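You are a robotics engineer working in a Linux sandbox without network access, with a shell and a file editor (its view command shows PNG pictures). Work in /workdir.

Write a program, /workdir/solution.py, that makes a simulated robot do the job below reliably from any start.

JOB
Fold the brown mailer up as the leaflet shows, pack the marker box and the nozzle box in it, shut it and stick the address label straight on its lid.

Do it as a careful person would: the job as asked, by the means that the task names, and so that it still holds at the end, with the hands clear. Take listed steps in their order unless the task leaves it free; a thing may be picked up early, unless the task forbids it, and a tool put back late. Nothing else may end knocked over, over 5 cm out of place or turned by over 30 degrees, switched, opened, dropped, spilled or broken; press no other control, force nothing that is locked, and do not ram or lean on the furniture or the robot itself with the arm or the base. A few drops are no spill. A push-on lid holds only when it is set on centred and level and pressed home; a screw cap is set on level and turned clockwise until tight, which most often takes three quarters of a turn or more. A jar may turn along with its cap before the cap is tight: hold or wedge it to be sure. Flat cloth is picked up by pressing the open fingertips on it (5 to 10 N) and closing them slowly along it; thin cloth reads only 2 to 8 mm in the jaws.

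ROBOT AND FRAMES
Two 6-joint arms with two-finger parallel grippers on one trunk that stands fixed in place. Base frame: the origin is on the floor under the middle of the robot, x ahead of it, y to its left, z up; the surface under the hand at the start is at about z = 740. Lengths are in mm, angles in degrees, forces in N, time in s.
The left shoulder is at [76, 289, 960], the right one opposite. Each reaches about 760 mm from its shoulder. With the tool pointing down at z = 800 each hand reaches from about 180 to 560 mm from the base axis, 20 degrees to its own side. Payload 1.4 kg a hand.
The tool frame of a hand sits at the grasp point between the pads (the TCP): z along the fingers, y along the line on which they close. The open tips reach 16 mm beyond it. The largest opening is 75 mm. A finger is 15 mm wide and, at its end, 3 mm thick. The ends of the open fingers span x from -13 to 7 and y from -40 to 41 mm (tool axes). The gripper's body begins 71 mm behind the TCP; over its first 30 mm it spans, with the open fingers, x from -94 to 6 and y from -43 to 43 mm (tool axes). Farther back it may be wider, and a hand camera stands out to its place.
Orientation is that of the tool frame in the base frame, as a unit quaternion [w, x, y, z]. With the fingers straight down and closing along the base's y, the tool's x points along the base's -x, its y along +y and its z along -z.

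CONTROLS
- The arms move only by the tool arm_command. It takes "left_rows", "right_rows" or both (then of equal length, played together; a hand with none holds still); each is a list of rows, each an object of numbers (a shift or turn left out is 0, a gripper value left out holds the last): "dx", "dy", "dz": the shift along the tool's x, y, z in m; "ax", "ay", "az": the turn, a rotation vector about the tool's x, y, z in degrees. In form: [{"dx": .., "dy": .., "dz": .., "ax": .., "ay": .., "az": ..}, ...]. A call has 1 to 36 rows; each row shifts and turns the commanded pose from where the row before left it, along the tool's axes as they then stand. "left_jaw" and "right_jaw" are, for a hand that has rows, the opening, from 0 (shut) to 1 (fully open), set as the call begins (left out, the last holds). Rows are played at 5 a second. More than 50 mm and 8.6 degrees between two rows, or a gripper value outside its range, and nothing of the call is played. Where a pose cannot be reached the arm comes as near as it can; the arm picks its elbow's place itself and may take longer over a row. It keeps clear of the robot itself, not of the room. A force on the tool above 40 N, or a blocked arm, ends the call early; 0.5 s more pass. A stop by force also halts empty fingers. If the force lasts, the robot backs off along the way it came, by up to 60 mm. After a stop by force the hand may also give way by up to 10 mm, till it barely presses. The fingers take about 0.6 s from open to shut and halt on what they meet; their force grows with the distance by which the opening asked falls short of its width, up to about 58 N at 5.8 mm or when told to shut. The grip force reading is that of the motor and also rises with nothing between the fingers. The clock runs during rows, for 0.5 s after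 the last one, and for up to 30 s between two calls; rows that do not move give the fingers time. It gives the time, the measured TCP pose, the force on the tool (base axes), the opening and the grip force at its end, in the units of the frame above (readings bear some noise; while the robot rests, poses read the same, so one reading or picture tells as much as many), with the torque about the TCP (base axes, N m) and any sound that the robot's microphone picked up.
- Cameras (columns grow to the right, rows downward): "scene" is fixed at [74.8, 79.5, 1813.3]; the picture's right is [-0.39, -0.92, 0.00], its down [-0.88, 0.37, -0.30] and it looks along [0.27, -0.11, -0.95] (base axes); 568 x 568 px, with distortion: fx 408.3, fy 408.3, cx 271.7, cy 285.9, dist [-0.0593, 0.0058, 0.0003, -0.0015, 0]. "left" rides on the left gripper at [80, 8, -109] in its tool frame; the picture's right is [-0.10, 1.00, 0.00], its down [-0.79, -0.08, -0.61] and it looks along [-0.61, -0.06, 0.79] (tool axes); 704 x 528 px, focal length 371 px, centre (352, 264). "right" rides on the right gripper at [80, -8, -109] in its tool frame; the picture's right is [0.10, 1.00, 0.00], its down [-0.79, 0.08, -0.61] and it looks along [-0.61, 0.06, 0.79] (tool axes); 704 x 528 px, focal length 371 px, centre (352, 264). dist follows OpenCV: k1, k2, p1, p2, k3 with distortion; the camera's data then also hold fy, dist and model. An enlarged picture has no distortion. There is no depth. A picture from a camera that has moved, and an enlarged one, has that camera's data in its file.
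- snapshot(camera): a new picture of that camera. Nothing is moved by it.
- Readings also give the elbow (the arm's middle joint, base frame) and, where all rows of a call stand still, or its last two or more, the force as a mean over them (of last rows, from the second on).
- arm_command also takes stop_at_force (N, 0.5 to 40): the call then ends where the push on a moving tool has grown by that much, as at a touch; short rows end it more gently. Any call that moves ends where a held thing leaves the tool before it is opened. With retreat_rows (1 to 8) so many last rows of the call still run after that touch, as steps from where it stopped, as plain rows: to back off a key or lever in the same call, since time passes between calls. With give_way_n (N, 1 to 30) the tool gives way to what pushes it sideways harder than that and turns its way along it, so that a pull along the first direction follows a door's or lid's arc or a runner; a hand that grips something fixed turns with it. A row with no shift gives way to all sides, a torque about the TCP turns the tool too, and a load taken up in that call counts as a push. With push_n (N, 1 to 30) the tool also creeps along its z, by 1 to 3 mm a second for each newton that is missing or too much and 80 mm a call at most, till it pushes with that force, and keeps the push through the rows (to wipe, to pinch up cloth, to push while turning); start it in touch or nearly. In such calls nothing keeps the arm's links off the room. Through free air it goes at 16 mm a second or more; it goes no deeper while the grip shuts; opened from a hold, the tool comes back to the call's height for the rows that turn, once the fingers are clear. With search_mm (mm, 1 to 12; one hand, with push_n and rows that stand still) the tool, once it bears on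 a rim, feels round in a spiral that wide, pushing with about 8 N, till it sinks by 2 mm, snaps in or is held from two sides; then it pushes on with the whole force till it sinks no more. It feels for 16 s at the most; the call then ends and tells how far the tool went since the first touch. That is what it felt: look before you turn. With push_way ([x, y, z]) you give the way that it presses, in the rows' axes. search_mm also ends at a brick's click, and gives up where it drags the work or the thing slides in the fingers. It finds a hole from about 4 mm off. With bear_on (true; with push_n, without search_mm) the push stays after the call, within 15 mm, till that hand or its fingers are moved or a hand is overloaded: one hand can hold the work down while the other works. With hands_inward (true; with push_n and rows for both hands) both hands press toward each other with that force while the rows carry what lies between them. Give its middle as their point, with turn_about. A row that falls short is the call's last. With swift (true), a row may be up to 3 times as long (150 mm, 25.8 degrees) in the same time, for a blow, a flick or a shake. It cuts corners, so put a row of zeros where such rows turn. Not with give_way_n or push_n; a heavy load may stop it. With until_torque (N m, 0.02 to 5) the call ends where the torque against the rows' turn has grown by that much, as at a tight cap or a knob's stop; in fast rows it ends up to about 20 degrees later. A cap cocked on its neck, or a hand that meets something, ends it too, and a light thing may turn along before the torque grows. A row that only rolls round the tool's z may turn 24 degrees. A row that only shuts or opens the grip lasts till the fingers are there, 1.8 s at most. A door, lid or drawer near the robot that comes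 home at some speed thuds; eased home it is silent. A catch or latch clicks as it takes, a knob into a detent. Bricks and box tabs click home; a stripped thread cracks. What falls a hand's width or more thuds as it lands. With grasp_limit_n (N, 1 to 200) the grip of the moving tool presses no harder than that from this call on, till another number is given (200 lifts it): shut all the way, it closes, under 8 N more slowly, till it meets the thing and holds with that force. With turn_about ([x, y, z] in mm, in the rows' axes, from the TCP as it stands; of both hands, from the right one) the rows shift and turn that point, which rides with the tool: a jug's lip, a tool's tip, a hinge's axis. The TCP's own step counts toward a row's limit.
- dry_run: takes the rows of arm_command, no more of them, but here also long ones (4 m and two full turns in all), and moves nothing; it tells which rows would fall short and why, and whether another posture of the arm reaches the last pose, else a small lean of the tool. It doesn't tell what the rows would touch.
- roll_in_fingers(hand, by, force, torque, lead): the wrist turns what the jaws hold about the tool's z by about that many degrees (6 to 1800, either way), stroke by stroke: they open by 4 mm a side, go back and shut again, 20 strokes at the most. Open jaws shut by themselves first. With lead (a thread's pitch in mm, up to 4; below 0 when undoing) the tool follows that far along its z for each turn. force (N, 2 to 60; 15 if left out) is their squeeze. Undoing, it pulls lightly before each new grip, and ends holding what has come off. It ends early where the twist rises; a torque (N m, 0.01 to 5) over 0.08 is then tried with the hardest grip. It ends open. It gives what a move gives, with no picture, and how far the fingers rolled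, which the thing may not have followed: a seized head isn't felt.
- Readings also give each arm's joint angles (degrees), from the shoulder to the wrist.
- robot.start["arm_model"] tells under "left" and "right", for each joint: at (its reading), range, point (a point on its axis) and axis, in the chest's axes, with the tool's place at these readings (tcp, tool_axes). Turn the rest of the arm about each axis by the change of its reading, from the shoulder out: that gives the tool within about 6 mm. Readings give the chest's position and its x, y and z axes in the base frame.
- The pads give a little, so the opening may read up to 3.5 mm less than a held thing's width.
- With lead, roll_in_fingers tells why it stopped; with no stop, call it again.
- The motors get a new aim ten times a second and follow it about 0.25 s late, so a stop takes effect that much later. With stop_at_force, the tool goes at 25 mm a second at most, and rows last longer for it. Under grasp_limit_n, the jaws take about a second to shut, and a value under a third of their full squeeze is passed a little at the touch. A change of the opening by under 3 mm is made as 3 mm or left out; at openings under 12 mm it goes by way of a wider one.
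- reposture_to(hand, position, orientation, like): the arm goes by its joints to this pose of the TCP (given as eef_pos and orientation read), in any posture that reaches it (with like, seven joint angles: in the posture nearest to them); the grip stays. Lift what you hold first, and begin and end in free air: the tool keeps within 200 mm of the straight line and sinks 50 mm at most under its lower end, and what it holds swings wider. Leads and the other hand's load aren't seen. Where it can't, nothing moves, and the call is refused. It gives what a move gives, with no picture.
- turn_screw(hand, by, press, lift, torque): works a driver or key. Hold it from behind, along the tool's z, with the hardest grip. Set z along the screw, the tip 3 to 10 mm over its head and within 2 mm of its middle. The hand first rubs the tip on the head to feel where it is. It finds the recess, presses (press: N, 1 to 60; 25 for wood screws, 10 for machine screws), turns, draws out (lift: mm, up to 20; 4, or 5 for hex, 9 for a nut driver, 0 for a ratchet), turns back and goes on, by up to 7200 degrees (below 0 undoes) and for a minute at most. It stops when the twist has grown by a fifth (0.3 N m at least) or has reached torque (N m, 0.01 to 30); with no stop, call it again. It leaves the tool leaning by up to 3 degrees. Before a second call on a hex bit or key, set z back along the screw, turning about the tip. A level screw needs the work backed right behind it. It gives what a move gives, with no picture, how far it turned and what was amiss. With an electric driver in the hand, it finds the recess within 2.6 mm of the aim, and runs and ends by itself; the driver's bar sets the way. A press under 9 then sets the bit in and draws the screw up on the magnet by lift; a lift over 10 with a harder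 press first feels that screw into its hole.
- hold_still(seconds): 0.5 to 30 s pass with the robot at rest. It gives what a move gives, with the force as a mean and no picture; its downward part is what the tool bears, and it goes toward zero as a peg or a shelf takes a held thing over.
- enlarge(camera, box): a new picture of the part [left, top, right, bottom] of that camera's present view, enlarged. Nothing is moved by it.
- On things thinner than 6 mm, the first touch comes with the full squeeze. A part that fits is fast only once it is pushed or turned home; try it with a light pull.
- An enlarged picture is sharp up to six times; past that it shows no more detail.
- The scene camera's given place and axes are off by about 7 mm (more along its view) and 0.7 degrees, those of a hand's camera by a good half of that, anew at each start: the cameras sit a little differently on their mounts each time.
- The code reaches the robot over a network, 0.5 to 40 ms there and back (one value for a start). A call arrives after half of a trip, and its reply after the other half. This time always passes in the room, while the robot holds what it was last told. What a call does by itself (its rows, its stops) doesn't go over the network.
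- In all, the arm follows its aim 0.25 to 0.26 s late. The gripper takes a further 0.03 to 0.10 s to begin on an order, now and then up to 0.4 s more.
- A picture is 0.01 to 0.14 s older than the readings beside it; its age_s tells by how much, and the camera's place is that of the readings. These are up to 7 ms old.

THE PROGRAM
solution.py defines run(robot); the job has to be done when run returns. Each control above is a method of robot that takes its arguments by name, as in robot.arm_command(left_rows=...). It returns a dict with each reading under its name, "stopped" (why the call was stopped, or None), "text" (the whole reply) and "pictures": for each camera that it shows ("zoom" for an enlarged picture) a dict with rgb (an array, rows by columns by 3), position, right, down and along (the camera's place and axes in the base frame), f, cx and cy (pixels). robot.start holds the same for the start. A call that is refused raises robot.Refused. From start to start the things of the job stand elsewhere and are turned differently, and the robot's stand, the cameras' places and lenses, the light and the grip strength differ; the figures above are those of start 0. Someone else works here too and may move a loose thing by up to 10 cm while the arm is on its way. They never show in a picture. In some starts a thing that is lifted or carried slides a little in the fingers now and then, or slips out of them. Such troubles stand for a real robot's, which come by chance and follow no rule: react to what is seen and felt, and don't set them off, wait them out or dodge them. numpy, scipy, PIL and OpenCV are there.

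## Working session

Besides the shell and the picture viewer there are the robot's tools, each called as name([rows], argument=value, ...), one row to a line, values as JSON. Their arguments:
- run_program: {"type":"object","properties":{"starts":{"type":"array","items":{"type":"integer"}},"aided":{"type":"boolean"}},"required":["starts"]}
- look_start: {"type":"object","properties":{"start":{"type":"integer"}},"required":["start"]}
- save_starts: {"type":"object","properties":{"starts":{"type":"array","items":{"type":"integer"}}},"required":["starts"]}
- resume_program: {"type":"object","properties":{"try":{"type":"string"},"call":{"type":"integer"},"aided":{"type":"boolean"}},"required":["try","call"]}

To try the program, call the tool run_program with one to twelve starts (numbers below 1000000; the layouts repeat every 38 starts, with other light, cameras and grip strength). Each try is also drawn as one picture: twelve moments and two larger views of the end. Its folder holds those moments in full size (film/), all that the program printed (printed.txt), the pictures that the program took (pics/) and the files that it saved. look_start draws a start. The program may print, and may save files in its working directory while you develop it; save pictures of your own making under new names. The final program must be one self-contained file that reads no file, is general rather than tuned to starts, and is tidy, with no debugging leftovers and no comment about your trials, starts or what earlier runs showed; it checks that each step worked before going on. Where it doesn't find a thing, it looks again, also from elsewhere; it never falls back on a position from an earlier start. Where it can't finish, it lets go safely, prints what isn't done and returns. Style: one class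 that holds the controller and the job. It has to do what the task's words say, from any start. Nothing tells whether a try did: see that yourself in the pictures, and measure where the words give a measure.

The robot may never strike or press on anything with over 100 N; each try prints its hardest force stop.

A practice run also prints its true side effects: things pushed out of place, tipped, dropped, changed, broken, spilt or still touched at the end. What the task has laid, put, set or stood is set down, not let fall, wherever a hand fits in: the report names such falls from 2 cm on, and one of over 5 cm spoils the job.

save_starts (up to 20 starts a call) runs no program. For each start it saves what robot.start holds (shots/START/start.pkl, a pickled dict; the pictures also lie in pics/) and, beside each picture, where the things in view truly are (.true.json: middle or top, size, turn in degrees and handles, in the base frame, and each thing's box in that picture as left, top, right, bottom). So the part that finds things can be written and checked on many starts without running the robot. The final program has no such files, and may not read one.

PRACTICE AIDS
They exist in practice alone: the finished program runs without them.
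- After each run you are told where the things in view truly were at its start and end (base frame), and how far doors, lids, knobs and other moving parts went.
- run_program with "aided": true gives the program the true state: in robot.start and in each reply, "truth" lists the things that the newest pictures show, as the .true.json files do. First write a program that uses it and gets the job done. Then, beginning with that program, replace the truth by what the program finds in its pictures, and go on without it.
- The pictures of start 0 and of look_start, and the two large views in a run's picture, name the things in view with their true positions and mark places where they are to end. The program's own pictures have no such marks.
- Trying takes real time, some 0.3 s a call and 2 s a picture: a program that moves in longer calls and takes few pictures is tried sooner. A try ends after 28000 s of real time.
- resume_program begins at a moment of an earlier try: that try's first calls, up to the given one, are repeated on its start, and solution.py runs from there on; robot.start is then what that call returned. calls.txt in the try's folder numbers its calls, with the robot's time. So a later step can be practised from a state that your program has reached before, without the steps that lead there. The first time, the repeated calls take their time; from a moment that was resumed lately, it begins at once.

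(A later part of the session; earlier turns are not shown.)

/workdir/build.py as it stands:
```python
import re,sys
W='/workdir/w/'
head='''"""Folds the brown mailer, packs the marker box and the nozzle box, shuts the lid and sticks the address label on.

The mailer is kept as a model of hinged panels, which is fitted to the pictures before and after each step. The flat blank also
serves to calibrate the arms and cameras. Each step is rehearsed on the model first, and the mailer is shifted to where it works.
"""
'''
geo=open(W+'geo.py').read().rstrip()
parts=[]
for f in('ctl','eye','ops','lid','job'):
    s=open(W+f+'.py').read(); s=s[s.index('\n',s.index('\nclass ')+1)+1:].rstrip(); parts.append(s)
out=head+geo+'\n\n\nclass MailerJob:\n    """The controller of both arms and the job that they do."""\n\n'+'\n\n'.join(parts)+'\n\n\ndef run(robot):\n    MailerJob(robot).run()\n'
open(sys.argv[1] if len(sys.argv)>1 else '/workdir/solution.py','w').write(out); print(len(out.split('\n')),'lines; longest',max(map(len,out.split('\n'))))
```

```bash
cd /workdir; export OPENBLAS_NUM_THREADS=1; (timeout 300 python t/plan.py 20 > /tmp/p20.txt 2>&1 &); cat w/job.py
```

```text
from lid import *


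class Job(Lid):
    # ---- the job

    def footing(self, M):
        """How much nearer to the table's edge than at M the mailer may stand."""
        return put(M, [(-100, -33, 0), (100, -33, 0)])[:, 0].min() - self.table[0] - 5

    def room(self, M, points):
        """Free room round these points of the mailer, were it to stand at M; what is lacking adds up."""
        P, others = put(M, points)[:, None] + 8 * Z, self.obstacles(['mailer', *BOXES * (len(self.locked) == 2)])
        gaps = np.r_[self.footing(M), np.min([box_gap(P, 0, (F, np.maximum(half, (10, 10, 14)))) for F, half in others], 0)]
        return gaps[gaps < 0].sum() or gaps.min()

    def handles(self):
        """The flaps by which the mailer can be carried, each with a side for the hand's camera."""
        if self.angles['lid'] > 45:
            return []
        ears = [(f'{h} back ear', -Y) for h in HANDS if self.angles[f'{h} back ear'] > 70 and self.angles['back wall'] < 10]
        return [('front wall', u) for u in (X, -X) if self.angles['front wall'] > 66] + ears

    def shifts(self, M):
        """The ways in which a hand could bring the mailer to M."""
        hands = ['left'] if self.peeled else sorted(HANDS, key=lambda h: SIDE[h] * (M + self.M)[1, 3])
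        ways = [('carry', M, h, *handle, lean) for lean in (10, 30, 42) for h in hands for handle in self.handles()]
        ways = ways or [('drag', M, h, turn) for h in hands for turn in (-50, -90, 0)]
        return (way for way in ways if self.rehearse(self.M, *way) > 0)

    def leeway(self, M, ways, later=()):
        """The room for the best of these ways with the mailer at M, but no more than there is for the later ones once it has slid forward."""
        room = -99
        for way in ways:
            if room < 10:
                room = max(room, self.rehearse(M, *way))
        for slid in (M @ flat(0, -12, 4, 0), M @ flat(0, -36, -4, 0)) if later else ():
            if room > -10:
                room = min(room, self.footing(slid) + 15, self.leeway(slid, later))
        return room

    def arrange(self, ways, later=()):
        """The first of these ways that is open where the mailer stands; else a way to bring it to where there is more room."""
        points = rims_of(bodies('mailer', np.eye(4), self.angles))[0, ::2]
        here, best = self.room(self.M, points), (-20, None)
        for way in ways:
            room = self.leeway(self.M, [way], later)
            if here > -5 and room > -5 * self.shifted:
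                return way
            best = max(best, (min(room + 4, 0), way), key=lambda option: option[0])
        if self.shifted and here > -10 and best[0] > -10:
            return best[1]
        yaws = range(-125, -49, 5) if self.handles() else [yaw_of(self.M)]
        spots = [(x, y, yaw) for x in range(335, 491, 15) for y in range(-240, 121, 15) for yaw in yaws]
        spots.sort(key=lambda p: np.linalg.norm((np.array(p) - (395, 0, -90)) * (1.5, .6, 4)))
        tried = np.array([[*self.M[:2, 3], yaw_of(self.M)]])
        for spot in spots:
            if np.linalg.norm((tried - spot) * (1, .6, 3), axis=1).min() < 16 + len(tried) / 5:
                continue
            M = flat(*spot)
            room = self.room(M, points)
            if room > max(best[0], -3):
                tried = np.r_[tried, [spot]]
                if min(self.room(between(self.M, M, t), points) for t in np.linspace(0, 1, 9)) > min(0, here) - 3:
                    room = min(room, self.leeway(M, ways, later))
                    for astray in (flat(3, 4, 1, 0), flat(-3, -4, -1, 0)):
                        if room > best[0]:
                            room = min(room, max(self.leeway(M @ astray, ways), -20) + 8)
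                    if room > best[0] and (way := next(self.shifts(M), None)):
                        best = room, way
            if best[0] > max(0, 10 - len(tried) / 6) or len(tried) > 100:
                break
        if later and best[0] < -5:
            return self.arrange(ways)
        self.expect(best[1], 'there is no place for the mailer')
        return best[1]

    def packings(self, name):
        """The ways to pack a box with the elbow well bent, the squarest grips first."""
        grips = product((1, -1), (10, 20, 0, 30, 40, 48), (0, 14, -14, 22, -22), (0, 14, -14))
        for grip, h in product(sorted(grips, key=lambda grip: abs(grip[1] - 12) + 2 * abs(grip[2]) + 4 * abs(grip[3])), HANDS):
            postures = (self.solve(h, self.grasp(name, *grip, high)) for high in (0, 45))
            if all(q is not None and q[2] > 40 for q in postures):
                yield 'pack', name, h, grip

    def labellings(self):
        grips = [self.peeled] if self.peeled else [(end, lean, slant) for slant in (0, 20, -20) for lean in (55, 46) for end in (1, -1)]
        return [('label', *grip) for grip in grips]

    def retreat(self, h, by, ways):
        """Draws a hand away in the first of these ways that is open."""
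        room, way = max(((min(-12, self.rehearse(self.M, 'lift', h, by, way)), way) for way in unit(ways)), key=lambda option: option[0])
        if room > -99:
            self.lift(h, by, way)

    def withdraw(self):
        """Lets go, draws the hands back along their fingers till they are well clear, and parks them."""
        for h in sorted(HANDS, key=lambda h: np.linalg.norm(self.load[h])):
            if self.loaded(h):
                self.set_down(h)
            holding = self.jaw[h] == 0 and self.reading[h + '_width'] > 0 and not self.peeled
            if holding:
                self.bear(h, self.meant(h))
                self.grip(h, min(75, self.reading[h + '_width'] + 14))
            back, home = .5 * Z - self.meant(h)[:3, 2], unit(put(inv(self.M), self.arm[h].points[1]) - self.meant(h)[:3, 3])
            if holding or self.load[h].any() or self.clearance(h, self.goal[h], self.jaw[h]) < 10:
                self.retreat(h, 60, [back, Z, Z + home, home])
            if self.clearance(h, self.goal[h], self.jaw[h]) < 18:
                self.retreat(h, 30, [Z, back, Z + home, home])
        for h in sorted(HANDS, key=lambda h: -self.tool(h)[2, 3]):
            self.park(h)

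    def steps(self):
        """The steps that are not done: the name of each, the hinges that it turns, and the ways to do it."""
        angle, both = self.angles, ('right', 'left')
        if not self.locked:
            if ears := [h for h in both if angle[f'{h} back ear'] < 77 and angle['back wall'] < 12]:
                yield f'fold the {ears[0]} back ear', [f'{h} back ear' for h in ears], [('back_ear', h) for h in ears]
            if angle['front wall'] < 20:
                yield 'prise up the front wall', [], [('prise', h, lean, slope) for slope, lean in ((44, 10), (44, 28), (28, 10), (28, 28), (20, 10)) for h in both]
            if angle['front wall'] < 67:
                yield 'raise the front wall', ['front wall'], [('front_wall', h) for h in both]
            for h in both:
                if angle[f'{h} front ear'] < 72:
                    yield f'fold the {h} front ear', [f'{h} front ear'], [('front_ear', h, g) for g in (h, OTHER[h])]
            if angle['back wall'] < 38:
                yield 'raise the back wall', ['back wall'], [('back_wall', h) for h in both]
        for count in range(len(self.locked), 2):
            hinges = [f'{h} {name}' for h in HANDS if h not in self.locked for name in ('outer wall', 'wall top', 'inner wall')]
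            yield f"lock the {('first', 'second')[count]} side wall", ['back wall'] + hinges, [('side_wall', h) for h in HANDS if h not in self.locked]
        for name in BOXES:
            if name not in self.packed:
                yield f'pack the {name}', [], islice(self.packings(name), 8)
        if angle['lid'] < 60:
            wings = [f'{h} wing' for h in HANDS]
            for h in both:
                if angle[f'{h} wing'] < 82:
                    yield f'fold the {h} wing', wings, [('wing', h)]
            if angle['tuck flap'] < 25:
                yield 'crease the tuck flap', ['tuck flap'] + wings, [('crease', h) for h in both]
            yield 'shut the lid', ['lid', 'tuck flap'] + wings, [('shut', h) for h in both]
        elif angle['lid'] < (76 if self.pressed else 85):
            yield 'press the lid home', ['lid'], [('press', h, turn) for turn in (-50, 0, -90) for h in HANDS[:1 if self.peeled else 2]]
        if not self.labelled:
            yield 'stick the label on', ['lid'], self.labellings()
        if not self.dabbed:
            yield 'press the label down', ['lid'], [('dab', h) for h in HANDS]

    def prepare(self):
        for h in HANDS:
            self.park(h)
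        self.discover('mailer', 'leaflet')
        for h in HANDS:
            self.park(h)
        self.calibrate()
        self.discover('leaflet', 'label', *BOXES, 'board', least=2)
        self.where['feeder'] = self.where['label']

    def refind(self, name):
        """Looks all over the table for a box or the label that is not where it was."""
        self.discover(name, least=1)
        if name == 'label':
            self.where['feeder'] = self.where['label']
            return
        M = self.where[name]
        on = [(np.abs(put(inv(F), M[:3, 3])[:2]) < half).all() for F, half in ((self.M, (85, 55)), (self.where['board'], (110, 85)))]
        M[2, 3] = TABLE + 10 + (2 * MID + 20 * len(self.packed) if on[0] else 8 * on[1])
        self.tick_off(name, 12)

    def overlook(self, point):
        """Brings the left hand's camera over a point of the mailer."""
        for q in self.vantages('left', put(self.M, point), 1, (260, 380)):
            self.travel('left', (self.tool('left', q), FREE), 75)

    def inspect(self, hinges):
        """Looks at what a step has done: from close by if the mailer is shut or hard to make out, and all over the table if it has gone."""
        if self.angles['lid'] >= 60:
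            self.overlook(SPOT)
            self.look('lid')
        angles = self.angles
        if angles['lid'] < 60:
            self.look(*hinges)
        for search in (lambda: self.overlook(60 * Z), lambda: self.discover('mailer', least=1)):
            if self.share < .55:
                self.angles = angles
                search()
                self.look(*hinges)
        if 66 < self.angles['front wall'] < 80:
            self.angles['front wall'] = 80.                      # seen edge-on, an upright wall looks lower than it is
        if self.dabbed:
            spot = put(self.M, SPOT)
            fit = self.find(self.views('mailer'), 'label', spot[:2], (60, 60), spot[2])
            self.straight = bool(fit) and gap(fit.M, self.M @ pose(SPOT))[0] < 15 and abs(fit.M[:3, 0] @ self.M[:3, 1]) < np.sin(np.radians(5))
        self.park('left')

    def attempt(self, name, action, *arguments):
        """Tells whether an action went through."""
        try:
            action(*arguments)
            return True
        except RuntimeError as trouble:
            print(f'Trouble while trying to {name}: {trouble}.')
            return False

    def let_go(self):
        self.expect(any(self.attempt('withdraw', self.withdraw) for _ in range(3)), 'the hands cannot be withdrawn')

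    def step(self, name, hinges, ways):
        """Tries a step, or the shift of the mailer that has to go before it, and looks at all that this may have changed."""
        self.expect(ways, f'there is no way to {name}')
        action, *arguments = way = self.arrange(ways, self.labellings() if ways[0][0] == 'shut' else ())
        done = self.attempt(name, getattr(self, action), *arguments)
        self.shifted = action in ('carry', 'drag')
        self.let_go()
        if self.shifted:
            hinges = [handle for handle in arguments[2:3] if 'ear' in str(handle)]
        elif not done and not self.locked:
            flaps = ('front wall', *(f'{h} {end} ear' for h in HANDS for end in ('front', 'back')))
            hinges = list(dict.fromkeys([*hinges, *(flap for flap in flaps if self.angles[flap] > 50)]))
        self.attempt('look at the mailer', self.inspect, hinges)
        if not done and (action == 'pack' or action == 'label' and not (self.peeled or self.labelled)):
            self.attempt('look for it again', self.refind, arguments[0] if action == 'pack' else 'label')
        return way

    def work(self):
        """Takes the steps in their order. A way that has been tried twice goes to the end of the list."""
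        tries, used = Counter(), Counter()
        while step := next(self.steps(), None):
            name, hinges, ways = step
            self.expect(tries[name, False] < 6 and tries[name, True] < 6, f'six tries to {name} have failed')
            way = self.step(name, hinges, sorted(ways, key=lambda way: used[way] // 2))
            tries[name, self.shifted] += 1
            used.update([] if self.shifted else [way])

    def run(self):
        if not (any(self.attempt('find the things', self.prepare) for _ in range(2)) and self.attempt('finish the job', self.work)):
            self.attempt('let go', self.let_go)
        left = [step[0] for step in self.steps()] or ['get the label straight on the lid'] * (not self.straight)
        print(f"Not done: {', '.join(left)}." if left else 'The mailer is folded, packed, shut and labelled.')
```

```bash
cd /workdir; cat w/ops.py
```

```text
from eye import *


class Ops(Eye):
    # ---- handling the mailer

    def finger(self, p, R, toward, jaw, force=O):
        """A waypoint that puts the pad of the finger on the side `toward` at p."""
        back = -np.sign(R[:, 1] @ toward) * R[:, 1] * jaw / 2
        return self.place(p + back, R, force, np.cross(-back, force))

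    def verify(self):
        """Looks again with the hands close to the mailer, and gives up the move if the mailer has gone."""
        self.expect(self.look() < 20 and self.share > .3, 'the mailer is not where it was')

    def hold(self, h, p, jaw=75, lean=35, force=15, turn=0, against=O):
        """Presses the mailer down at p with both fingertips."""
        p, best = np.array([*p, 0.])[:3], (-99, np.eye(3))
        for more, round_by in ((0, 0), (9, 0), (15, -20), (0, -30), (-14, 0), (0, 30), (-14, -40), (15, -55)):
            out = heading((turn + round_by) * SIDE[h]) * SIDE[h]
            R = tilt(out, (-out, min(lean + more, 40)))
            low, high = (self.solve(h, self.M @ pose(P, R)) for P in (p, p + 35 * Z - 10 * out))
            room = -99 if low is None or high is None else min(
                self.clearance(h, low, jaw, ['fingers']), 60 * (1.1 - yielding(self.arm[h], low, np.r_[-force * Z, O])[1]))
            best = (room, R) if room > best[0] + 4 else best
            if best[0] > 6:
                break
        R = best[1]
        self.travel(h, self.place(p + 35 * Z, R), jaw)
        self.verify()
        self.move(h, [self.place(p + 12 * Z, R)])
        self.settle(h, 2)
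        self.move(h, [self.place(p + 5 * Z, R), self.place(p + 4 * Z, R, against - force * Z)], 12)

    def bear(self, h, G, force=O, high=0):
        """Sends a hand that holds the mailer to G, raised by `high` or bearing on the mailer with a force."""
        self.move(h, [self.place(G[:3, 3] + high * Z, G[:3, :3], force)], 8)

    def take(self, h, name, camera, lean):
        """Pinches an upright flap from above; gives the place and the orientation of the grip."""
        panel, F = PANELS[name], folded(np.eye(4), self.angles)[name]
        p = put(F, panel.hinge + (26 * panel.out + 86 * Y if 'ear' in name else 42 * panel.out + 45 * camera))
        across = np.eye(3) - np.outer(F[:3, 2], F[:3, 2])
        R = frame(across @ tilt(camera, (-camera, lean))[:, 2], across @ camera)
        self.travel(h, self.place(p - 55 * R[:, 2], R), 28)
        self.verify()
        self.move(h, [self.place(p, R)], 10)
        self.settle(h, 1.5)
        self.pinch(h, name, 30)
        return p, R

    def release(self, h):
        self.grip(h, 24)
        self.lift(h, 55, -self.meant(h)[:3, 2])

    def carry(self, M, h, *handle):
        """Moves the mailer to M by a flap."""
        p, R = self.take(h, *handle)
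        self.move(h, [self.place(p + Z, R)])
        self.where['mailer'] = M
        self.move(h, [self.place(p + Z, R)], 12, 3)
        self.settle(h, 2)
        self.release(h)

    def drag(self, M, h, turn):
        """Shifts the mailer to M under two fingertips, in short pulls that let no force build up."""
        shut = self.angles['lid'] > 80
        self.hold(h, (0, 0, 63 * shut), 60, 12, 7, turn)
        G, pressed, friction = self.meant(h), self.at(h), 3.
        for _ in range(30):
            way = put(inv(self.M), M[:3, 3])
            if np.linalg.norm(way) < 4:
                break
            self.where['mailer'] = self.M @ pose(way * min(1, 14 / np.linalg.norm(way)))
            self.bear(h, G, friction * unit(way) - 7 * Z)
            behind = (pressed - self.at(h))[:3, 3] * [1, 1, 0] * (not self.dry)
            self.where['mailer'], friction = self.M @ pose(-behind), np.clip(friction + .1 * behind @ unit(way), 1, 8)
        self.bear(h, G, -7 * Z)
        self.lift(h)

    def peel(self, h, holder, push=7.5, jaw=32):
        """Raises a flat back ear by the friction of one pad on its edge, far enough for it to stay off the table."""
        g, u, name, top = OTHER[h], SIDE[h] * X, f'{h} back ear', 44
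        hinge = 89.9 * u + 82 * Y + .5 * Z

        def way(a, inward=0, up=0, out=0, high=0, leaning=None):
            R = tilt(-Y, (Y, 10), (-u, 8 + max(0, (leaning or a) - 14) * .55))
            G = self.finger(hinge + swung(u, a, 52.1 + out) + high * Z, R, u, jaw)[0]
            return G, self.place(O, R, swung(u, a, -inward, up))[1]

        self.travel(h, way(0, out=8, high=30), jaw)
        self.hold(g, *holder, against=u * push / 4)
        self.verify()
        self.move(h, [way(0, out=5, high=7)], 6)
        self.settle(h)
        self.move(h, [way(0, 0, -2, 3), way(0, 0, -4, 3)], 4)
        self.move(h, [way(0, 5, -4), way(0, push, -4)], 4, firm=True)
        for angles in ((0, 1, 2, 4, 7, 10, 13), (15, 17, 19), (22, 25, 28), (33, 38, top)):
            self.move(h, [way(a, push * (1 - max(0, a - 24) / 60), push / 4 * min(1, (a + 1) / 14)) for a in angles], 4)
            self.expect(self.lag(h) @ swung(u, angles[-1], 1) < 18, f'the {h} hand slipped off the {name}')
        self.wait(4)
        self.move(h, [way(top * .7, 4, 1, leaning=top)] + [way(top * .45, out=out, high=high, leaning=top) for out, high in ((0, 0), (15, 0), (15, 35))], 8)
        self.angles[name] = 22.

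    def prise(self, h, lean, slope):
        """Slips a finger under the flat front wall while the other hand lifts the blank by an ear, then bends the wall up."""
        g, u, top, force = OTHER[h], SIDE[h] * X, 66, 4.

        def way(a, up=0, off=O):
            R = tilt(u, (-u, 15), (Y, np.interp(a, (20, top), (slope, 24))))
            p = 34 * u - 56.4 * Y + swung(-Y, a, 64.8) + 19 * R[:, 2] + off
            return self.finger(p, R, -Y, self.jaw[h], swung(-Y, a, -.3 * up, up))

        if self.dry and slope < 40:
            self.dry.room = (slope - 44) * .375                  # the wall rests less surely on a steep finger: a last resort
        self.jaw[h] = 75
        self.travel(h, way(17, off=40 * Z - 26 * Y))
        p, R = self.take(g, f'{g} back ear', -Y, lean)
        self.move(h, [way(17, off=4 * Z - 26 * Y)], 10)
        self.move(g, [self.place(p + 50 * Z, rot(X * -3) @ R)], 8)
        self.move(h, [way(17)], 6)
        self.settle(h, 1.5)
        for high in (24, 16, 9, 3):
            if self.lag(g)[2] > -6:
                self.move(g, [self.place(p + high * Z, R)], 6)
        self.release(g)
        self.hold(g, -28 * u + 5 * Y, 36, 35, 16, 10)
        for a in np.linspace(24, top, 5):
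            self.move(h, [way(a, force)], 5)
            force = np.clip(force + .15 * self.lag(h) @ swung(-Y, a, 0, 1), 1, 9)
        self.wait(5)
        self.move(h, [way(48, force / 2), way(30), way(30, off=-22 * Y), way(30, off=50 * Z - 22 * Y)], 8)
        self.angles['front wall'] = 33.

    def fold(self, h, name, along, length, camera, holder, side, force, top):
        """Pushes a raised flap over as far as it goes, so that it springs back to about upright."""
        u, rest = PANELS[name].out, np.clip(self.angles[name], 12, 70)
        hinge = PANELS[name].hinge + along

        def way(a, inward=0, up=0, off=O):
            p = hinge + swung(u, a, length) + swung(u, max(a, 65), -13, -4)
            p[2] = max(p[2], 2.5 + 6 * np.sin(np.radians(side)))
            return self.place(p + off, tilt(camera, (-camera, side), (-u, np.interp(a, (30, 90), (20, 30)))), swung(u, a, -inward, up))

        self.travel(h, way(rest, off=14 * u + 30 * Z), 0)
        if holder:
            self.hold(OTHER[h], *holder)
        self.verify()
        self.move(h, [way(rest, off=12 * u)], 8)
        self.settle(h, 1.5)
        self.move(h, [way(rest), way(rest, 3 * (rest < 40))] +
                  [way(a, np.interp(a, (20, 60), (force, 0)), .8 * force) for a in np.arange(rest + 4, 60, 8)], 5)
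        for a in np.linspace(72, top, 6):
            self.move(h, [way(a, 0, force)], 6)
            force = np.clip(force + .15 * self.lag(h) @ swung(u, a, 0, 1), 1, 12)
        self.wait(8)
        self.angles[name] = .62 * (top - 12) if self.lag(h) @ swung(u, top, 0, 1) < 7.5 else 62.
        self.move(h, [way(top - 75 * t, 0, force * (1 - t)) for t in (.2, .4, .6, .8, 1)] + [way(top - 75, off=8 * u + 40 * Z)], 10)

    def front_wall(self, h):
        u = SIDE[h] * X
        self.fold(h, 'front wall', 68 * u, 64.8, u, (35 * Y - 15 * u, 16, 40, 16, 20), 25, 4.5, 145)

    def back_ear(self, h):
        name, holder = f'{h} back ear', (45 * Y, 75, 25, 15, 0)
        if self.angles[name] < 14:
            self.peel(h, holder)
            holder = None
        self.fold(h, name, 84 * Y, 52.1, -Y, holder, 12, 2.5, 153)

    def front_ear(self, side, h):
        """Pinches an ear of the upright front wall from above and twists it in."""
        g, name = SIDE[side], f'{side} front ear'
        rest = np.clip(self.angles[name], 0, 70)
        skew = max(0, 20 - rest)

        def way(ear, wall=86, high=0, skew=0):
            up = swung(-Y, wall, 1)
            p = np.array([g * 89.9, -56.4, MID]) + up * (38 + high) + rot(up * g * ear) @ X * g * 28
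            return self.place(p, frame(-up, rot(up * g * (ear + skew)) @ X * -g))

        self.hold(OTHER[h], (-SIDE[h] * 165, 5), force=15)
        self.travel(h, way(rest, self.angles['front wall'], 50, skew), 40)
        self.verify()
        self.move(h, [way(rest, self.angles['front wall'], 0, skew)], 10)
        self.settle(h, 1.5)
        self.pinch(h, name, 25)
        self.move(h, [way(a) for a in np.linspace(rest + skew, 150, 14)], turn=5)
        self.wait(8)
        self.move(h, [way(a) for a in (135, 120, 105, 90, 85)])
        self.grip(h, 25)
        self.move(h, [way(85, high=55)])
        self.angles[name] = 85.

    def pinch(self, h, name, limit=200, least=1.):
        self.expect(self.grip(h, 0, limit) > least, f'the {h} hand missed the {name}')

    def swing(self, h, keep=False):
        """Turns the back wall up by an ear, as far as the wrist goes. Unless it is kept, it is let spring back."""
        g, name, rest = SIDE[h], f'{h} back ear', np.clip(self.angles['back wall'], 0, 88)
        slant = 42 if keep else min(rest, 42)
        top = 48 + slant

        def way(b, press=0, high=0):
            F = folded(np.eye(4), {'back wall': b, name: self.angles[name]})[name]
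            z, x = F[:3, :3] @ heading(slant * g) * -g, F[:3, :3] @ rot(Z * slant * g) @ -Y
            p = put(F, [g * (89.9 + 22), 56.4 + 26, MID]) - z * high
            return self.place(p, frame(z, x), -press * Z, X * press * (56.6 + p[1]))

        self.travel(h, way(rest, high=55), 26)
        self.verify()
        self.move(h, [way(rest)], 10)
        self.settle(h, 1.5)
        self.pinch(h, name)
        self.move(h, [way(b, min(3, .2 * (b - rest)) if rest < 5 else 2 * (b - rest) / (top - rest)) for b in np.linspace(rest, top, 10)[1:]], turn=3)
        self.angles['back wall'] = top
        if not keep:
            self.wait(8)
            self.angles['back wall'] = end = max(rest, .65 * (top - 13))
            self.move(h, [way(b, 2 * (b - end) / (top - end)) for b in np.linspace(top, end, 5)[1:]], turn=4)
            self.grip(h, 26)
            self.move(h, [way(end, high=55)])

    def back_wall(self, h):
        """Creases the back wall, stroke by stroke, till it stays well up."""
        self.hold(OTHER[h], (-30 * SIDE[h], -10), 50, 30, 15)
        for _ in range(5):
            if self.angles['back wall'] < 39:
                self.swing(h)
                self.look('back wall')

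    def side_wall(self, h):
        """Locks a side wall. The other hand holds the back wall up by its ear, or the mailer by the wall that is locked."""
        g = OTHER[h]
        if g in self.locked:
            self.travel(g, self.astride(g, 90), 34)
            self.verify()
            self.move(g, [self.astride(g, 45), self.astride(g, 22)], 10)
            self.settle(g, 2)
            self.pinch(g, f'{g} wall', least=4)
        else:
            self.swing(g, True)
        (self.gather if self.angles[f'{h} inner wall'] > 30 else self.heave)(h)
        self.lock(h)

    def astride(self, h, z, press=0, lean=46, cant=0):
        """A waypoint with the fingers on both sides of a rolled wall, and the palm on its top when z is low."""
        u = SIDE[h] * X
        R = tilt(-Y, (Y, lean), (u, cant))
        return self.place((90 + .45 * cant) * u + 28 * Y + z * Z, R, -press * Z, np.cross(R @ [6, 0, -87], -press * Z))

    def wall_finger(self, h, p, y, side, lean, force=O):
        """A waypoint for the inner finger of the hand that rolls a side wall."""
        u = SIDE[h] * X
        return self.finger(p + y * Y, tilt(-Y, (Y, side), (-u, lean)), -u, self.jaw[h], force)

    def heave(self, h):
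        """Slips a finger under a side wall while the other hand lifts the mailer, raises the wall and bends it over the ears."""
        g = OTHER[h]
        u, held = SIDE[h] * X, self.meant(g)
        hinge, raised = 93.2 * u + MID * Z, pose(held[:3, 3], rot(Y * -3 * SIDE[h] * (g in self.locked)) @ held[:3, :3])

        def rising(a, force=1.5, off=O):
            lean = np.interp(a, (10, 60), (32, 20))
            p = hinge + swung(u, a, 135) + swung(u, max(a, 85 - lean), -np.interp(a, (20, 90), (21, 28)), -4)
            return self.wall_finger(h, p + off, np.interp(a, (15, 60), (24, 6)), np.interp(a, (10, 70), (8, 38)), lean, swung(u, a, 0, force))

        self.jaw[h] = 0
        self.travel(h, rising(10, 0, 24 * u + 35 * Z))
        self.bear(g, raised, high=38)
        self.move(h, [rising(10, 0, 18 * u)], 8)
        self.settle(h, 1.5)
        self.move(h, [rising(10, 0), rising(18, .5)], 6)
        self.bear(g, held)
        self.bear(g, held, -8 * Z)
        self.move(h, [rising(a) for a in np.linspace(24, 60, 6)], 8)
        for self.jaw[h] in (14, 32, 50):
            self.move(h, [rising(60)] * 2, 8)
        self.move(h, [rising(a) for a in (70, 80, 90)] +
                  [self.wall_finger(h, hinge + 65 * Z - 3 * u + swung(u, a, 42, -4), 6, 38, 20, swung(u, a, 0, 3)) for a in (105, 130, 155)], 8)

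    def gather(self, h):
        """Pushes a side wall that has sprung back upright with the outer finger, and only then brings the inner one down."""
        g, u, rest = OTHER[h], SIDE[h] * X, np.clip(self.angles[f'{h} outer wall'], 40, 80)

        def way(a, push=0, off=O):
            R = tilt(-Y, (Y, 38), (-u, np.interp(a, (50, 90), (44, 36))))
            return self.finger(93.2 * u + 6 * Y + swung(u, a, 46, -2) + off, R, u, 75, swung(u, a, 0, push))

        self.bear(g, self.meant(g), -8 * Z)
        self.travel(h, way(rest, off=28 * u + 55 * Z), 75)
        self.move(h, [way(rest, off=28 * u), way(rest)], 8)
        self.move(h, [way(a, 1.5) for a in np.linspace(rest, 90, 5)[1:]], 8)
        self.jaw[h] = 62
        self.move(h, [self.wall_finger(h, 43 * u + 80 * Z, 6, 38, 29, -1.5 * u)], 8)
        self.jaw[h] = 50

    def roll(self, h):
        """Tucks a side wall in behind the ears."""
        u, panels = SIDE[h] * X, [f'{h} {name}' for name in ('outer wall', 'wall top', 'inner wall')]
        self.angles.update(zip(panels, (51., 40., 63.)))
        self.move(h, [self.wall_finger(h, 48 * u + 70 * Z, 6, 38, 20, -3 * Z), self.wall_finger(h, 48 * u + 54 * Z, 10, 40, 10, -3 * Z)], 8)
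        if self.lag(h)[2] > 11:
            self.angles.update(dict.fromkeys(panels, 0.))
            raise RuntimeError(f'the {h} wall has slipped off the finger')
        self.jaw[h] = 25
        self.move(h, [self.wall_finger(h, 72 * u + 50 * Z, 12, 42, 0, -2 * Z)], 4, grasp_limit_n=200)
        self.wait(3)
        self.move(h, [self.wall_finger(h, 74 * u + 26 * Z, 26, 46, 0, -Z)], 6)
        self.expect(self.lag(h)[2] > -20, f'the {h} wall does not go in behind the ears')

    def latch(self, h):
        """Holds the tabs of a rolled wall over their slots, between fingers that hardly squeeze, and presses them home with the palm."""
        self.heard, press = '', 21
        for width in (10.3, 9.8, 10.7, 10, 9.4, 10.4, 11.1, 9.9, 10.6, 9.2) * 2:
            try:
                self.jaw[h] = 15
                self.move(h, [self.astride(h, 19)] * 2, 12)
                self.grip(h, width)
                self.move(h, [self.astride(h, 15, 3)] + [self.astride(h, 14, press)] * 4, 12)
            except RuntimeError:
                press -= 2
                if self.dry or press < 15:
                    raise
            if 'click' in self.heard or self.dry:
                return

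    def level(self, h, lean):
        """Bears on the inner edge of a latched wall with the palm canted, so that the wall's top stays down."""
        self.jaw[h], z = 32, 13 + 1.2 * (lean - 46)
        self.move(h, [self.astride(h, z + 11, 0, lean, 10), self.astride(h, z + 3, 2, lean, 10)], 8, 3)
        self.move(h, [self.astride(h, z, 17, lean, 10)], 12)
        self.wait(8)
        self.move(h, [self.astride(h, z + 11, 0, lean, 10), self.astride(h, 26)], 12)

    def lock(self, h):
        """Rolls a raised side wall in and latches it. If that fails, the hand opens wide, so as not to take the mailer along."""
        try:
            self.roll(h)
            self.latch(h)
            self.grip(h, 16)
            self.wait(3)
            self.expect('click' in self.heard, f'the {h} wall did not click home')
        except RuntimeError:
            if not self.dry:
                self.grip(h, 70)
                self.lift(h, 90)
            raise
        self.locked += (h,)
        self.angles.update({f'{h} {name}': 90. for name in ('outer wall', 'wall top', 'inner wall', 'front ear', 'back ear')})
        self.angles.update({'front wall': 90., 'back wall': 90.})
        self.move(h, [self.astride(h, 22)], 12)
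        if len(self.locked) == 1 and not self.dry:
            for lean in islice((lean for lean in (50, 46) if self.rehearse(self.M, 'level', h, lean) > -3), 1):
                self.level(h, lean)
```

```bash
cd /workdir; sleep 85; cat /tmp/p20.txt | tail -40
```

```text
(no output)
```

```bash
cd /workdir; sleep 20; cat /tmp/p20.txt | tail -40; ps aux | grep plan.py | head -3; cat w/dev.py; cat mkdev.py
```

```text
agent    16328  0.0  0.0   7696  3248 ?        S    14:37   0:00 timeout 300 python t/plan.py 20
agent    16382  0.0  0.0   4320  2660 ?        S    14:39   0:00 grep plan.py
import os, pickle, sys, time, traceback
from geo import *
np.set_printoptions(precision=1,suppress=True,linewidth=170)
def short(n): return ''.join(w[0] for w in n.split()) if 'wing' not in n and n!='lid' else n.replace('left ','l').replace('right ','r')
class Dev:
    share=1; peeled=None; dabbed=straight=shifted=pressed=False; n=0; truth={}; T0=None; tries=2; limit=1500; verbose=False; until=None
    def log(s,*a):
        if not s.dry:
            with open('log.txt','a') as f: print(*a,file=f)
    def call(s,name,**k):
        try: r=super().call(name,**k)
        except Exception as e: s.n+=1; s.log('  REFUSED',s.n,name,str(e)[:200]); raise
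        s.n+=1
        extra=[l for l in r.get('text','').split('\n') if not l.startswith(('time','left_','right_','chest','left joints','right joints','stops so far'))]
        if extra and name in('arm_command','hold_still','reposture_to'): s.log('  >>',s.n,' | '.join(extra)[:200])
        if name in('snapshot','enlarge'): s.truth={**s.truth,**{t['name'].replace('brown mailer ','').replace('lid wing','wing'):t for t in r.get('truth',[])}}
        return r
    def true(s,name='brown mailer',dy=0):
        t=s.truth.get(name)
        if t is None or s.T0 is None: return None
        return s.T0@flat(*t['centre'][:2],t['yaw']+dy,t['centre'][2])
    def err(s,M,name='brown mailer',dy=0):
        T=s.true(name,dy)
        if T is None: return '?'
        E=inv(T)@M; return '(%.0f,%.0f,%.1f)'%(*E[:2,3],(yaw_of(E)+90)%180-90)+(' tilt %d'%s.truth[name]['tilt'] if s.truth[name]['tilt'] else '')
    def views(s,name,*a,**k):
        s.V=super().views(name,*a,**k); return s.V
    def fit(s,*a,**k):
        f=super().fit(*a,**k); s.fits=getattr(s,'fits',[])[-3:]+['%.2f/%d'%(f.share,f.met)]; return f
    def keep(s,tag,name=None):
        os.makedirs('ov',exist_ok=True)
        if s.V: cv2.imwrite(f'ov/{s.n}.jpg',np.hstack([overlay(s,v,name,size=400,tag=f'{s.n} {tag} {v.camera}') for v in s.V])[...,::-1])
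        V=[SimpleNamespace(**{**vars(v),'rgb':cv2.imencode('.jpg',v.rgb,[1,95])[1],'hidden':cv2.imencode('.png',v.hidden)[1]}) for v in s.V]
        pickle.dump(dict(V=V,truth=s.truth,T0=s.T0,before=s.before,where=s.where,angles=s.angles,tag=tag),open(f'ov/{s.n}.pkl','wb'))
    def look(s,*hinges):
        if s.dry: return 0
        s.truth={}; s.fits=[]; s.before=(dict(s.where),dict(s.angles),hinges); t=time.process_time(); d=super().look(*hinges); tag=sys._getframe(1).f_code.co_name
        if tag=='verify': tag=sys._getframe(2).f_code.co_name
        if tag=='inspect': tag='step'
        A=' '.join('%s %d/%d'%(short(n),s.angles[n],t['now']) for n,t in s.truth.items() if n in s.angles and 'now' in t and (n in hinges or abs(t['now']-s.angles[n])>5))
        A+=''.join(' %s %d/?'%(short(n),s.angles[n]) for n in hinges if n not in s.truth)
        s.log('  look',s.n,tag,''.join(v.camera[0] for v in s.V),'moved %.0f'%d,'M(%d,%d,%d)'%(*s.M[:2,3],yaw_of(s.M)),'err',s.err(s.M),*s.fits,A,'%.1fs'%(time.process_time()-t)); s.keep(tag,'mailer'); return d
    def locate(s,name,cameras):
        if s.dry: return
        s.truth={}; s.fits=[]; s.before=(dict(s.where),dict(s.angles),())
        try: super().locate(name,cameras)
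        finally:
            s.log('  locate',s.n,name,''.join(v.camera[0] for v in s.V),'moved %.0f %.0f'%gap(s.before[0][name],s.where[name]),'err',s.err(s.where[name],*(('address label',0) if name=='label' else (name,90))),*s.fits); s.keep('locate',name)
    def grip(s,h,*a,**k):
        w=super().grip(h,*a,**k)
        if a[0]==0 or s.spy: s.log('  grip',s.n,h[0],a[0],'->',w,s.peek(h) if sys._getframe(1).f_code.co_name in s.spy else '')
        return w
    spy=()
    def peek(s,h):
        if s.dry: return ''
        s.truth={}; c=corners_of(s.parts('mailer')); v=s.shoot('scene',put(s.M,np.array([[x,y,z] for x in(-150,150) for y in(-80,120) for z in(0,100)])))
        os.makedirs('pk',exist_ok=True); cv2.imwrite(f'pk/{s.n}.jpg',v.rgb[...,::-1])
        A=' '.join('%s=%d'%(short(n),t['now']) for n,t in s.truth.items() if n in s.angles and 'now' in t and abs(t['now']-s.angles[n])>2.5)
        for d in HANDS:
            N=[f'{d} {n}' for n in('outer wall','wall top','inner wall')]
            if all(n in s.truth for n in N) and s.truth[N[2]]['now']>60:
                a={n:s.truth[n]['now'] for n in N}; P=put(folded(np.eye(4),a)[N[2]],[SIDE[d]*230.7,0,MID]); A+=' [%.1f %.1f %.1f tab x%.1f z%.1f]'%(*a.values(),abs(P[0]),P[2])
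        T=s.true(); 
        if T is None: return A
        E=inv(s.M)@T; return 'z%.1f | %s M(%.0f,%.0f,%.0f;%.1f,%d)'%(s.at(h)[2,3],A,*E[:2,3],E[2,3]-(inv(s.M)@s.T0@flat(400,0,0,741))[2,3],yaw_of(E),s.truth['brown mailer']['tilt'])
    def move(s,h,*a,**k):
        super().move(h,*a,**k)
        if s.verbose and not s.dry:
            f=sys._getframe(1); s.log('    ',s.n,f.f_code.co_name,f.f_lineno,h[0],'at',s.at(h)[:3,3],'lag',(s.meant(h)-s.at(h))[:3,3],'w',s.reading[h+'_width'],'lead %.1f'%np.abs(s.sent[h]-s.joints(h)).max(),s.peek(h) if f.f_code.co_name in s.spy else '')
    def travel(s,h,*a,**k):
        super().travel(h,*a,**k)
        if 'travel' in s.spy and not s.dry: s.log('    ',s.n,'travel',sys._getframe(1).f_code.co_name,h[0],s.peek(h))
    def calibrate(s):
        super().calibrate(); t=s.truth.get('brown mailer')
        if t: s.T0=s.M@inv(flat(*t['centre'][:2],t['yaw']))
        s.log('cal',s.n,'M',s.M[:2,3],round(yaw_of(s.M)),'table',np.array(s.table),'res',np.sort(np.linalg.norm(s.res[36:-8].reshape(-1,6),axis=1))[[-1,-2,-3,-10]],len(s.res[36:-8])//6,'tips',np.abs(s.res[-8:]).max().round(1))
    def adjust(s,*a):
        s.res=super().adjust(*a); return s.res
    def discover(s,*names,**k):
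        s.V=[]; s.before=(dict(s.where),dict(s.angles),())
        try: super().discover(*names,**k)
        finally:
            s.log('discover',s.n,*[f"{short(n)} {s.where[n][:2,3].round()} {yaw_of(s.where[n]):.0f} "+(s.err(s.where[n],*(('address label',0) if n=='label' else (n,90))) if n in('label',*BOXES) else '') for n in names if n in s.where]); s.keep('discover')
    def find(s,views,*a,**k):
        s.V=views; return super().find(views,*a,**k)
    def arrange(s,*a):
        t0=time.process_time(); w=super().arrange(*a)
        s.log('  way',*[('(%d,%d,%d)'%(*x[:2,3],round(yaw_of(x))) if isinstance(x,np.ndarray) and x.ndim==2 else x) for x in w],'%.0fs'%(time.process_time()-t0)); return w
    def withdraw(s):
        e=sys.exc_info()[1]; super().withdraw()
    def expect(s,fact,trouble):
        if not fact: s.log('  !!',s.n,trouble)
        super().expect(fact,trouble)
    def step(s,name,*a):
        s.mark(name)
        if time.time()-s.began>s.limit: raise RuntimeError('STOP: out of real time')
        return super().step(name,*a)
    def work(s):
        super().work()
        s.mark('DONE' if s.straight else 'DONE but crooked'); s.log('  label',s.true('address label') is not None and (inv(s.true())@s.true('address label'))[:3,3], s.true('address label') is not None and round(yaw_of(inv(s.true())@s.true('address label')),1))
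    def save(s):
        os.makedirs('st',exist_ok=True); pickle.dump({k:v for k,v in s.__dict__.items() if k not in('robot','V','reading')},open(f'st/{s.n}.pkl','wb'))
    def mark(s,tag): s.wait(.5); s.save(); s.log('==',s.n,tag,'t=%d real=%d cpu=%d'%(s.reading['time'],time.time()-s.began,time.process_time()))
    @classmethod
    def resume(c,robot,run,n):
        s=c.__new__(c); s.__dict__=pickle.load(open(f'/workdir/runs/{run}/st/{n}.pkl','rb')); s.robot=robot; s.reading=robot.start; s.began=time.time()
        for k in('tries','limit','verbose','until','spy'): s.__dict__.pop(k,None)
        return s
    @classmethod
    def main(c,robot,run=None,n=None):
        import contextlib
        if run: s=c.resume(robot,run,n)
        else: s=c(robot); s.began=time.time()
        class Out:
            def write(o,t):
                if t.strip(): s.log('  PRINT',t.strip())
            def flush(o): pass
        with contextlib.redirect_stdout(Out()):
            try:
                s.work() if run else s.run()
            except Exception: s.log(traceback.format_exc()[-900:])
def overlay(s,v,name=None,M=None,angles=None,size=None,tag=''):
    im=v.rgb.copy(); im[cv2.morphologyEx(v.hidden,cv2.MORPH_GRADIENT,np.ones((2,2),'u1'))>0]=(255,0,255)
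    for nm in ([name] if name else s.where):
        if nm not in s.where: continue
        parts=bodies(nm,s.where[nm] if M is None else M,angles or s.angles); l,i,o=s.contour(v,parts)
        for u in project(v,rims_of(parts)[l,i])[0]: cv2.circle(im,(u*8).round().astype(int).tolist(),10,(0,255,0),-1,cv2.LINE_AA,3)
    if size: im=cv2.resize(im,(int(size*im.shape[1]/im.shape[0]),size),interpolation=cv2.INTER_AREA)
    cv2.putText(im,tag,(3,14),0,.5,(255,255,0),1); return im
def sheet(ims,cols,out='/tmp/m.png'):
    h=max(i.shape[0] for i in ims); w=max(i.shape[1] for i in ims); W=np.zeros((h*((len(ims)-1)//cols+1),w*cols,3),'u1')
    for k,i in enumerate(ims): W[k//cols*h:k//cols*h+i.shape[0],k%cols*w:k%cols*w+i.shape[1]]=i
    cv2.imwrite(out,W[...,::-1])
def load(path):
    D=pickle.load(open(path,'rb'))
    for v in D['V']: v.rgb=cv2.imdecode(v.rgb,1); v.hidden=cv2.imdecode(v.hidden,0)
    return D
import subprocess,sys
subprocess.run([sys.executable,'/workdir/build.py','/tmp/built.py'])
s=open('/tmp/built.py').read(); s=s[:s.index('\n\n\ndef run(robot)')]
d=open('/workdir/w/dev.py').read().replace('from geo import *\n','')
open('/workdir/solution.py','w').write(s+'\n\n'+d+'''
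cv2.setNumThreads(1)
class J(Dev,MailerJob): verbose=True; limit=3700; until=None; tries=3; spy=()
def run(robot):
    J.main(robot)
''')
```

```bash
cd /workdir; sleep 10; cat /tmp/p20.txt | tail -40; ps aux | grep plan.py | head -3; cat t/plan.py
```

```text
20 (431,-94,-68) be1 [cl lbe10 395,-30,-85] be [cr rbe10 425,-105,-110] p1 fw fe fe bw [cr fw10 395,-30,-85] sw sw p p [cr fw10 395,0,-90] w w c [cl fw10 395,30,-75] s l5 d 130s
agent    16404  0.0  0.0   4320  2628 ?        S    14:40   0:00 grep plan.py
import sys,json; sys.path.insert(0,'/workdir/w')
from stub import *
from job import *
def truth(i):
    D={}
    for c in ('scene','left','right'):
        for t in json.load(open(f'/workdir/shots/{i}/pics/000_{c}.true.json'))['things']: D[t['name']]=t
    return D
class J(Job):
    def look(s,*a): return 0
    def locate(s,*a): pass
    def inspect(s,*a): pass
    def settle(s,*a): pass
    def expect(s,f,t):
        if 'place' in t or 'way' in t: super().expect(f,t)
    def joints(s,h): return s.goal[h] if hasattr(s,'log') else super().joints(h)
    def play(s,h,p,**k): s.sent[h]=p[-1]; s.reading={**s.reading,h+'_width':max(s.jaw[h],2)}
    def call(s,*a,**k): pass
    def arrange(s,ways,*t):
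        w=super().arrange(ways,*t); mv=w[0] in('carry','drag'); k=0 if mv else ways.index(w)
        s.log.append('[%s %s %d,%d,%d]'%(w[0][0]+w[2][0],''.join(x[0] for x in w[3].split())+str(w[5]) if w[0]=='carry' else w[3],*w[1][:2,3],round(yaw_of(w[1]))) if mv else ''.join(x[0] for x in w[0].split('_'))+(str(k) if k else '')+(str(w[3][1:]).replace(' ','') if w[0]=='pack' and any(w[3][2:]) else '')); return w
    def step(s,name,hinges,ways):
        import io,contextlib
        o=io.StringIO()
        with contextlib.redirect_stdout(o): a=super().step(name,hinges,ways)
        if o.getvalue(): raise RuntimeError(o.getvalue().strip())
        return a
def setup(k):
    r=Stub(k); s=J(r); s.log=[]; T=truth(k); W=pickle.load(open(f'/tmp/ov{k}.pkl','rb'))[1]
    f=lambda n,dy,z: flat(*T[n]['centre'][:2],T[n]['yaw']+dy,z)
    s.where={'mailer':f('brown mailer',0,740)}; m=s.M[:2,3]
    s.where['leaflet']=W.get('leaflet',flat(m[0]+200,m[1]+370,-90))
    for n in BOXES: s.where[n]=f(n,90,758)
    s.where['board']=between(*(s.where[n] for n in BOXES),.5); s.where['board'][2,3]=744
    s.where['label']=s.where['feeder']=f('address label',0,815) if 'address label' in T else flat(380,-400,-90,815)
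    s.table=(min(pickle.load(open('/workdir/t/edges.pkl','rb'))[k][0],m[0]-104),1100)
    for h in HANDS: s.park(h)
    return s
if __name__=='__main__':
  for k in map(int,sys.argv[1:]):
    t=time.time(); s=setup(k); o='(%d,%d,%d)'%(*s.M[:2,3],yaw_of(s.M))
    try: s.work()
    except RuntimeError as e: s.log.append(f'FAIL {e}')
    print(k,o,' '.join(s.log),'%.0fs'%(time.time()-t),flush=True)
```

```bash
cd /workdir; python mkdev.py && python -c "import solution; print('ok')" && wc -l solution.py; rm -rf w_086; cp -r w w_086; python -c "
for s in (184,204,179,169,171,176,178,182,186,193,195,201,202,175): print(s, s%38, end='; ')"
```

```text
1759 lines; longest 179
ok
1896 solution.py
184 32; 204 14; 179 27; 169 17; 171 19; 176 24; 178 26; 182 30; 186 34; 193 3; 195 5; 201 11; 202 12; 175 23; 
```

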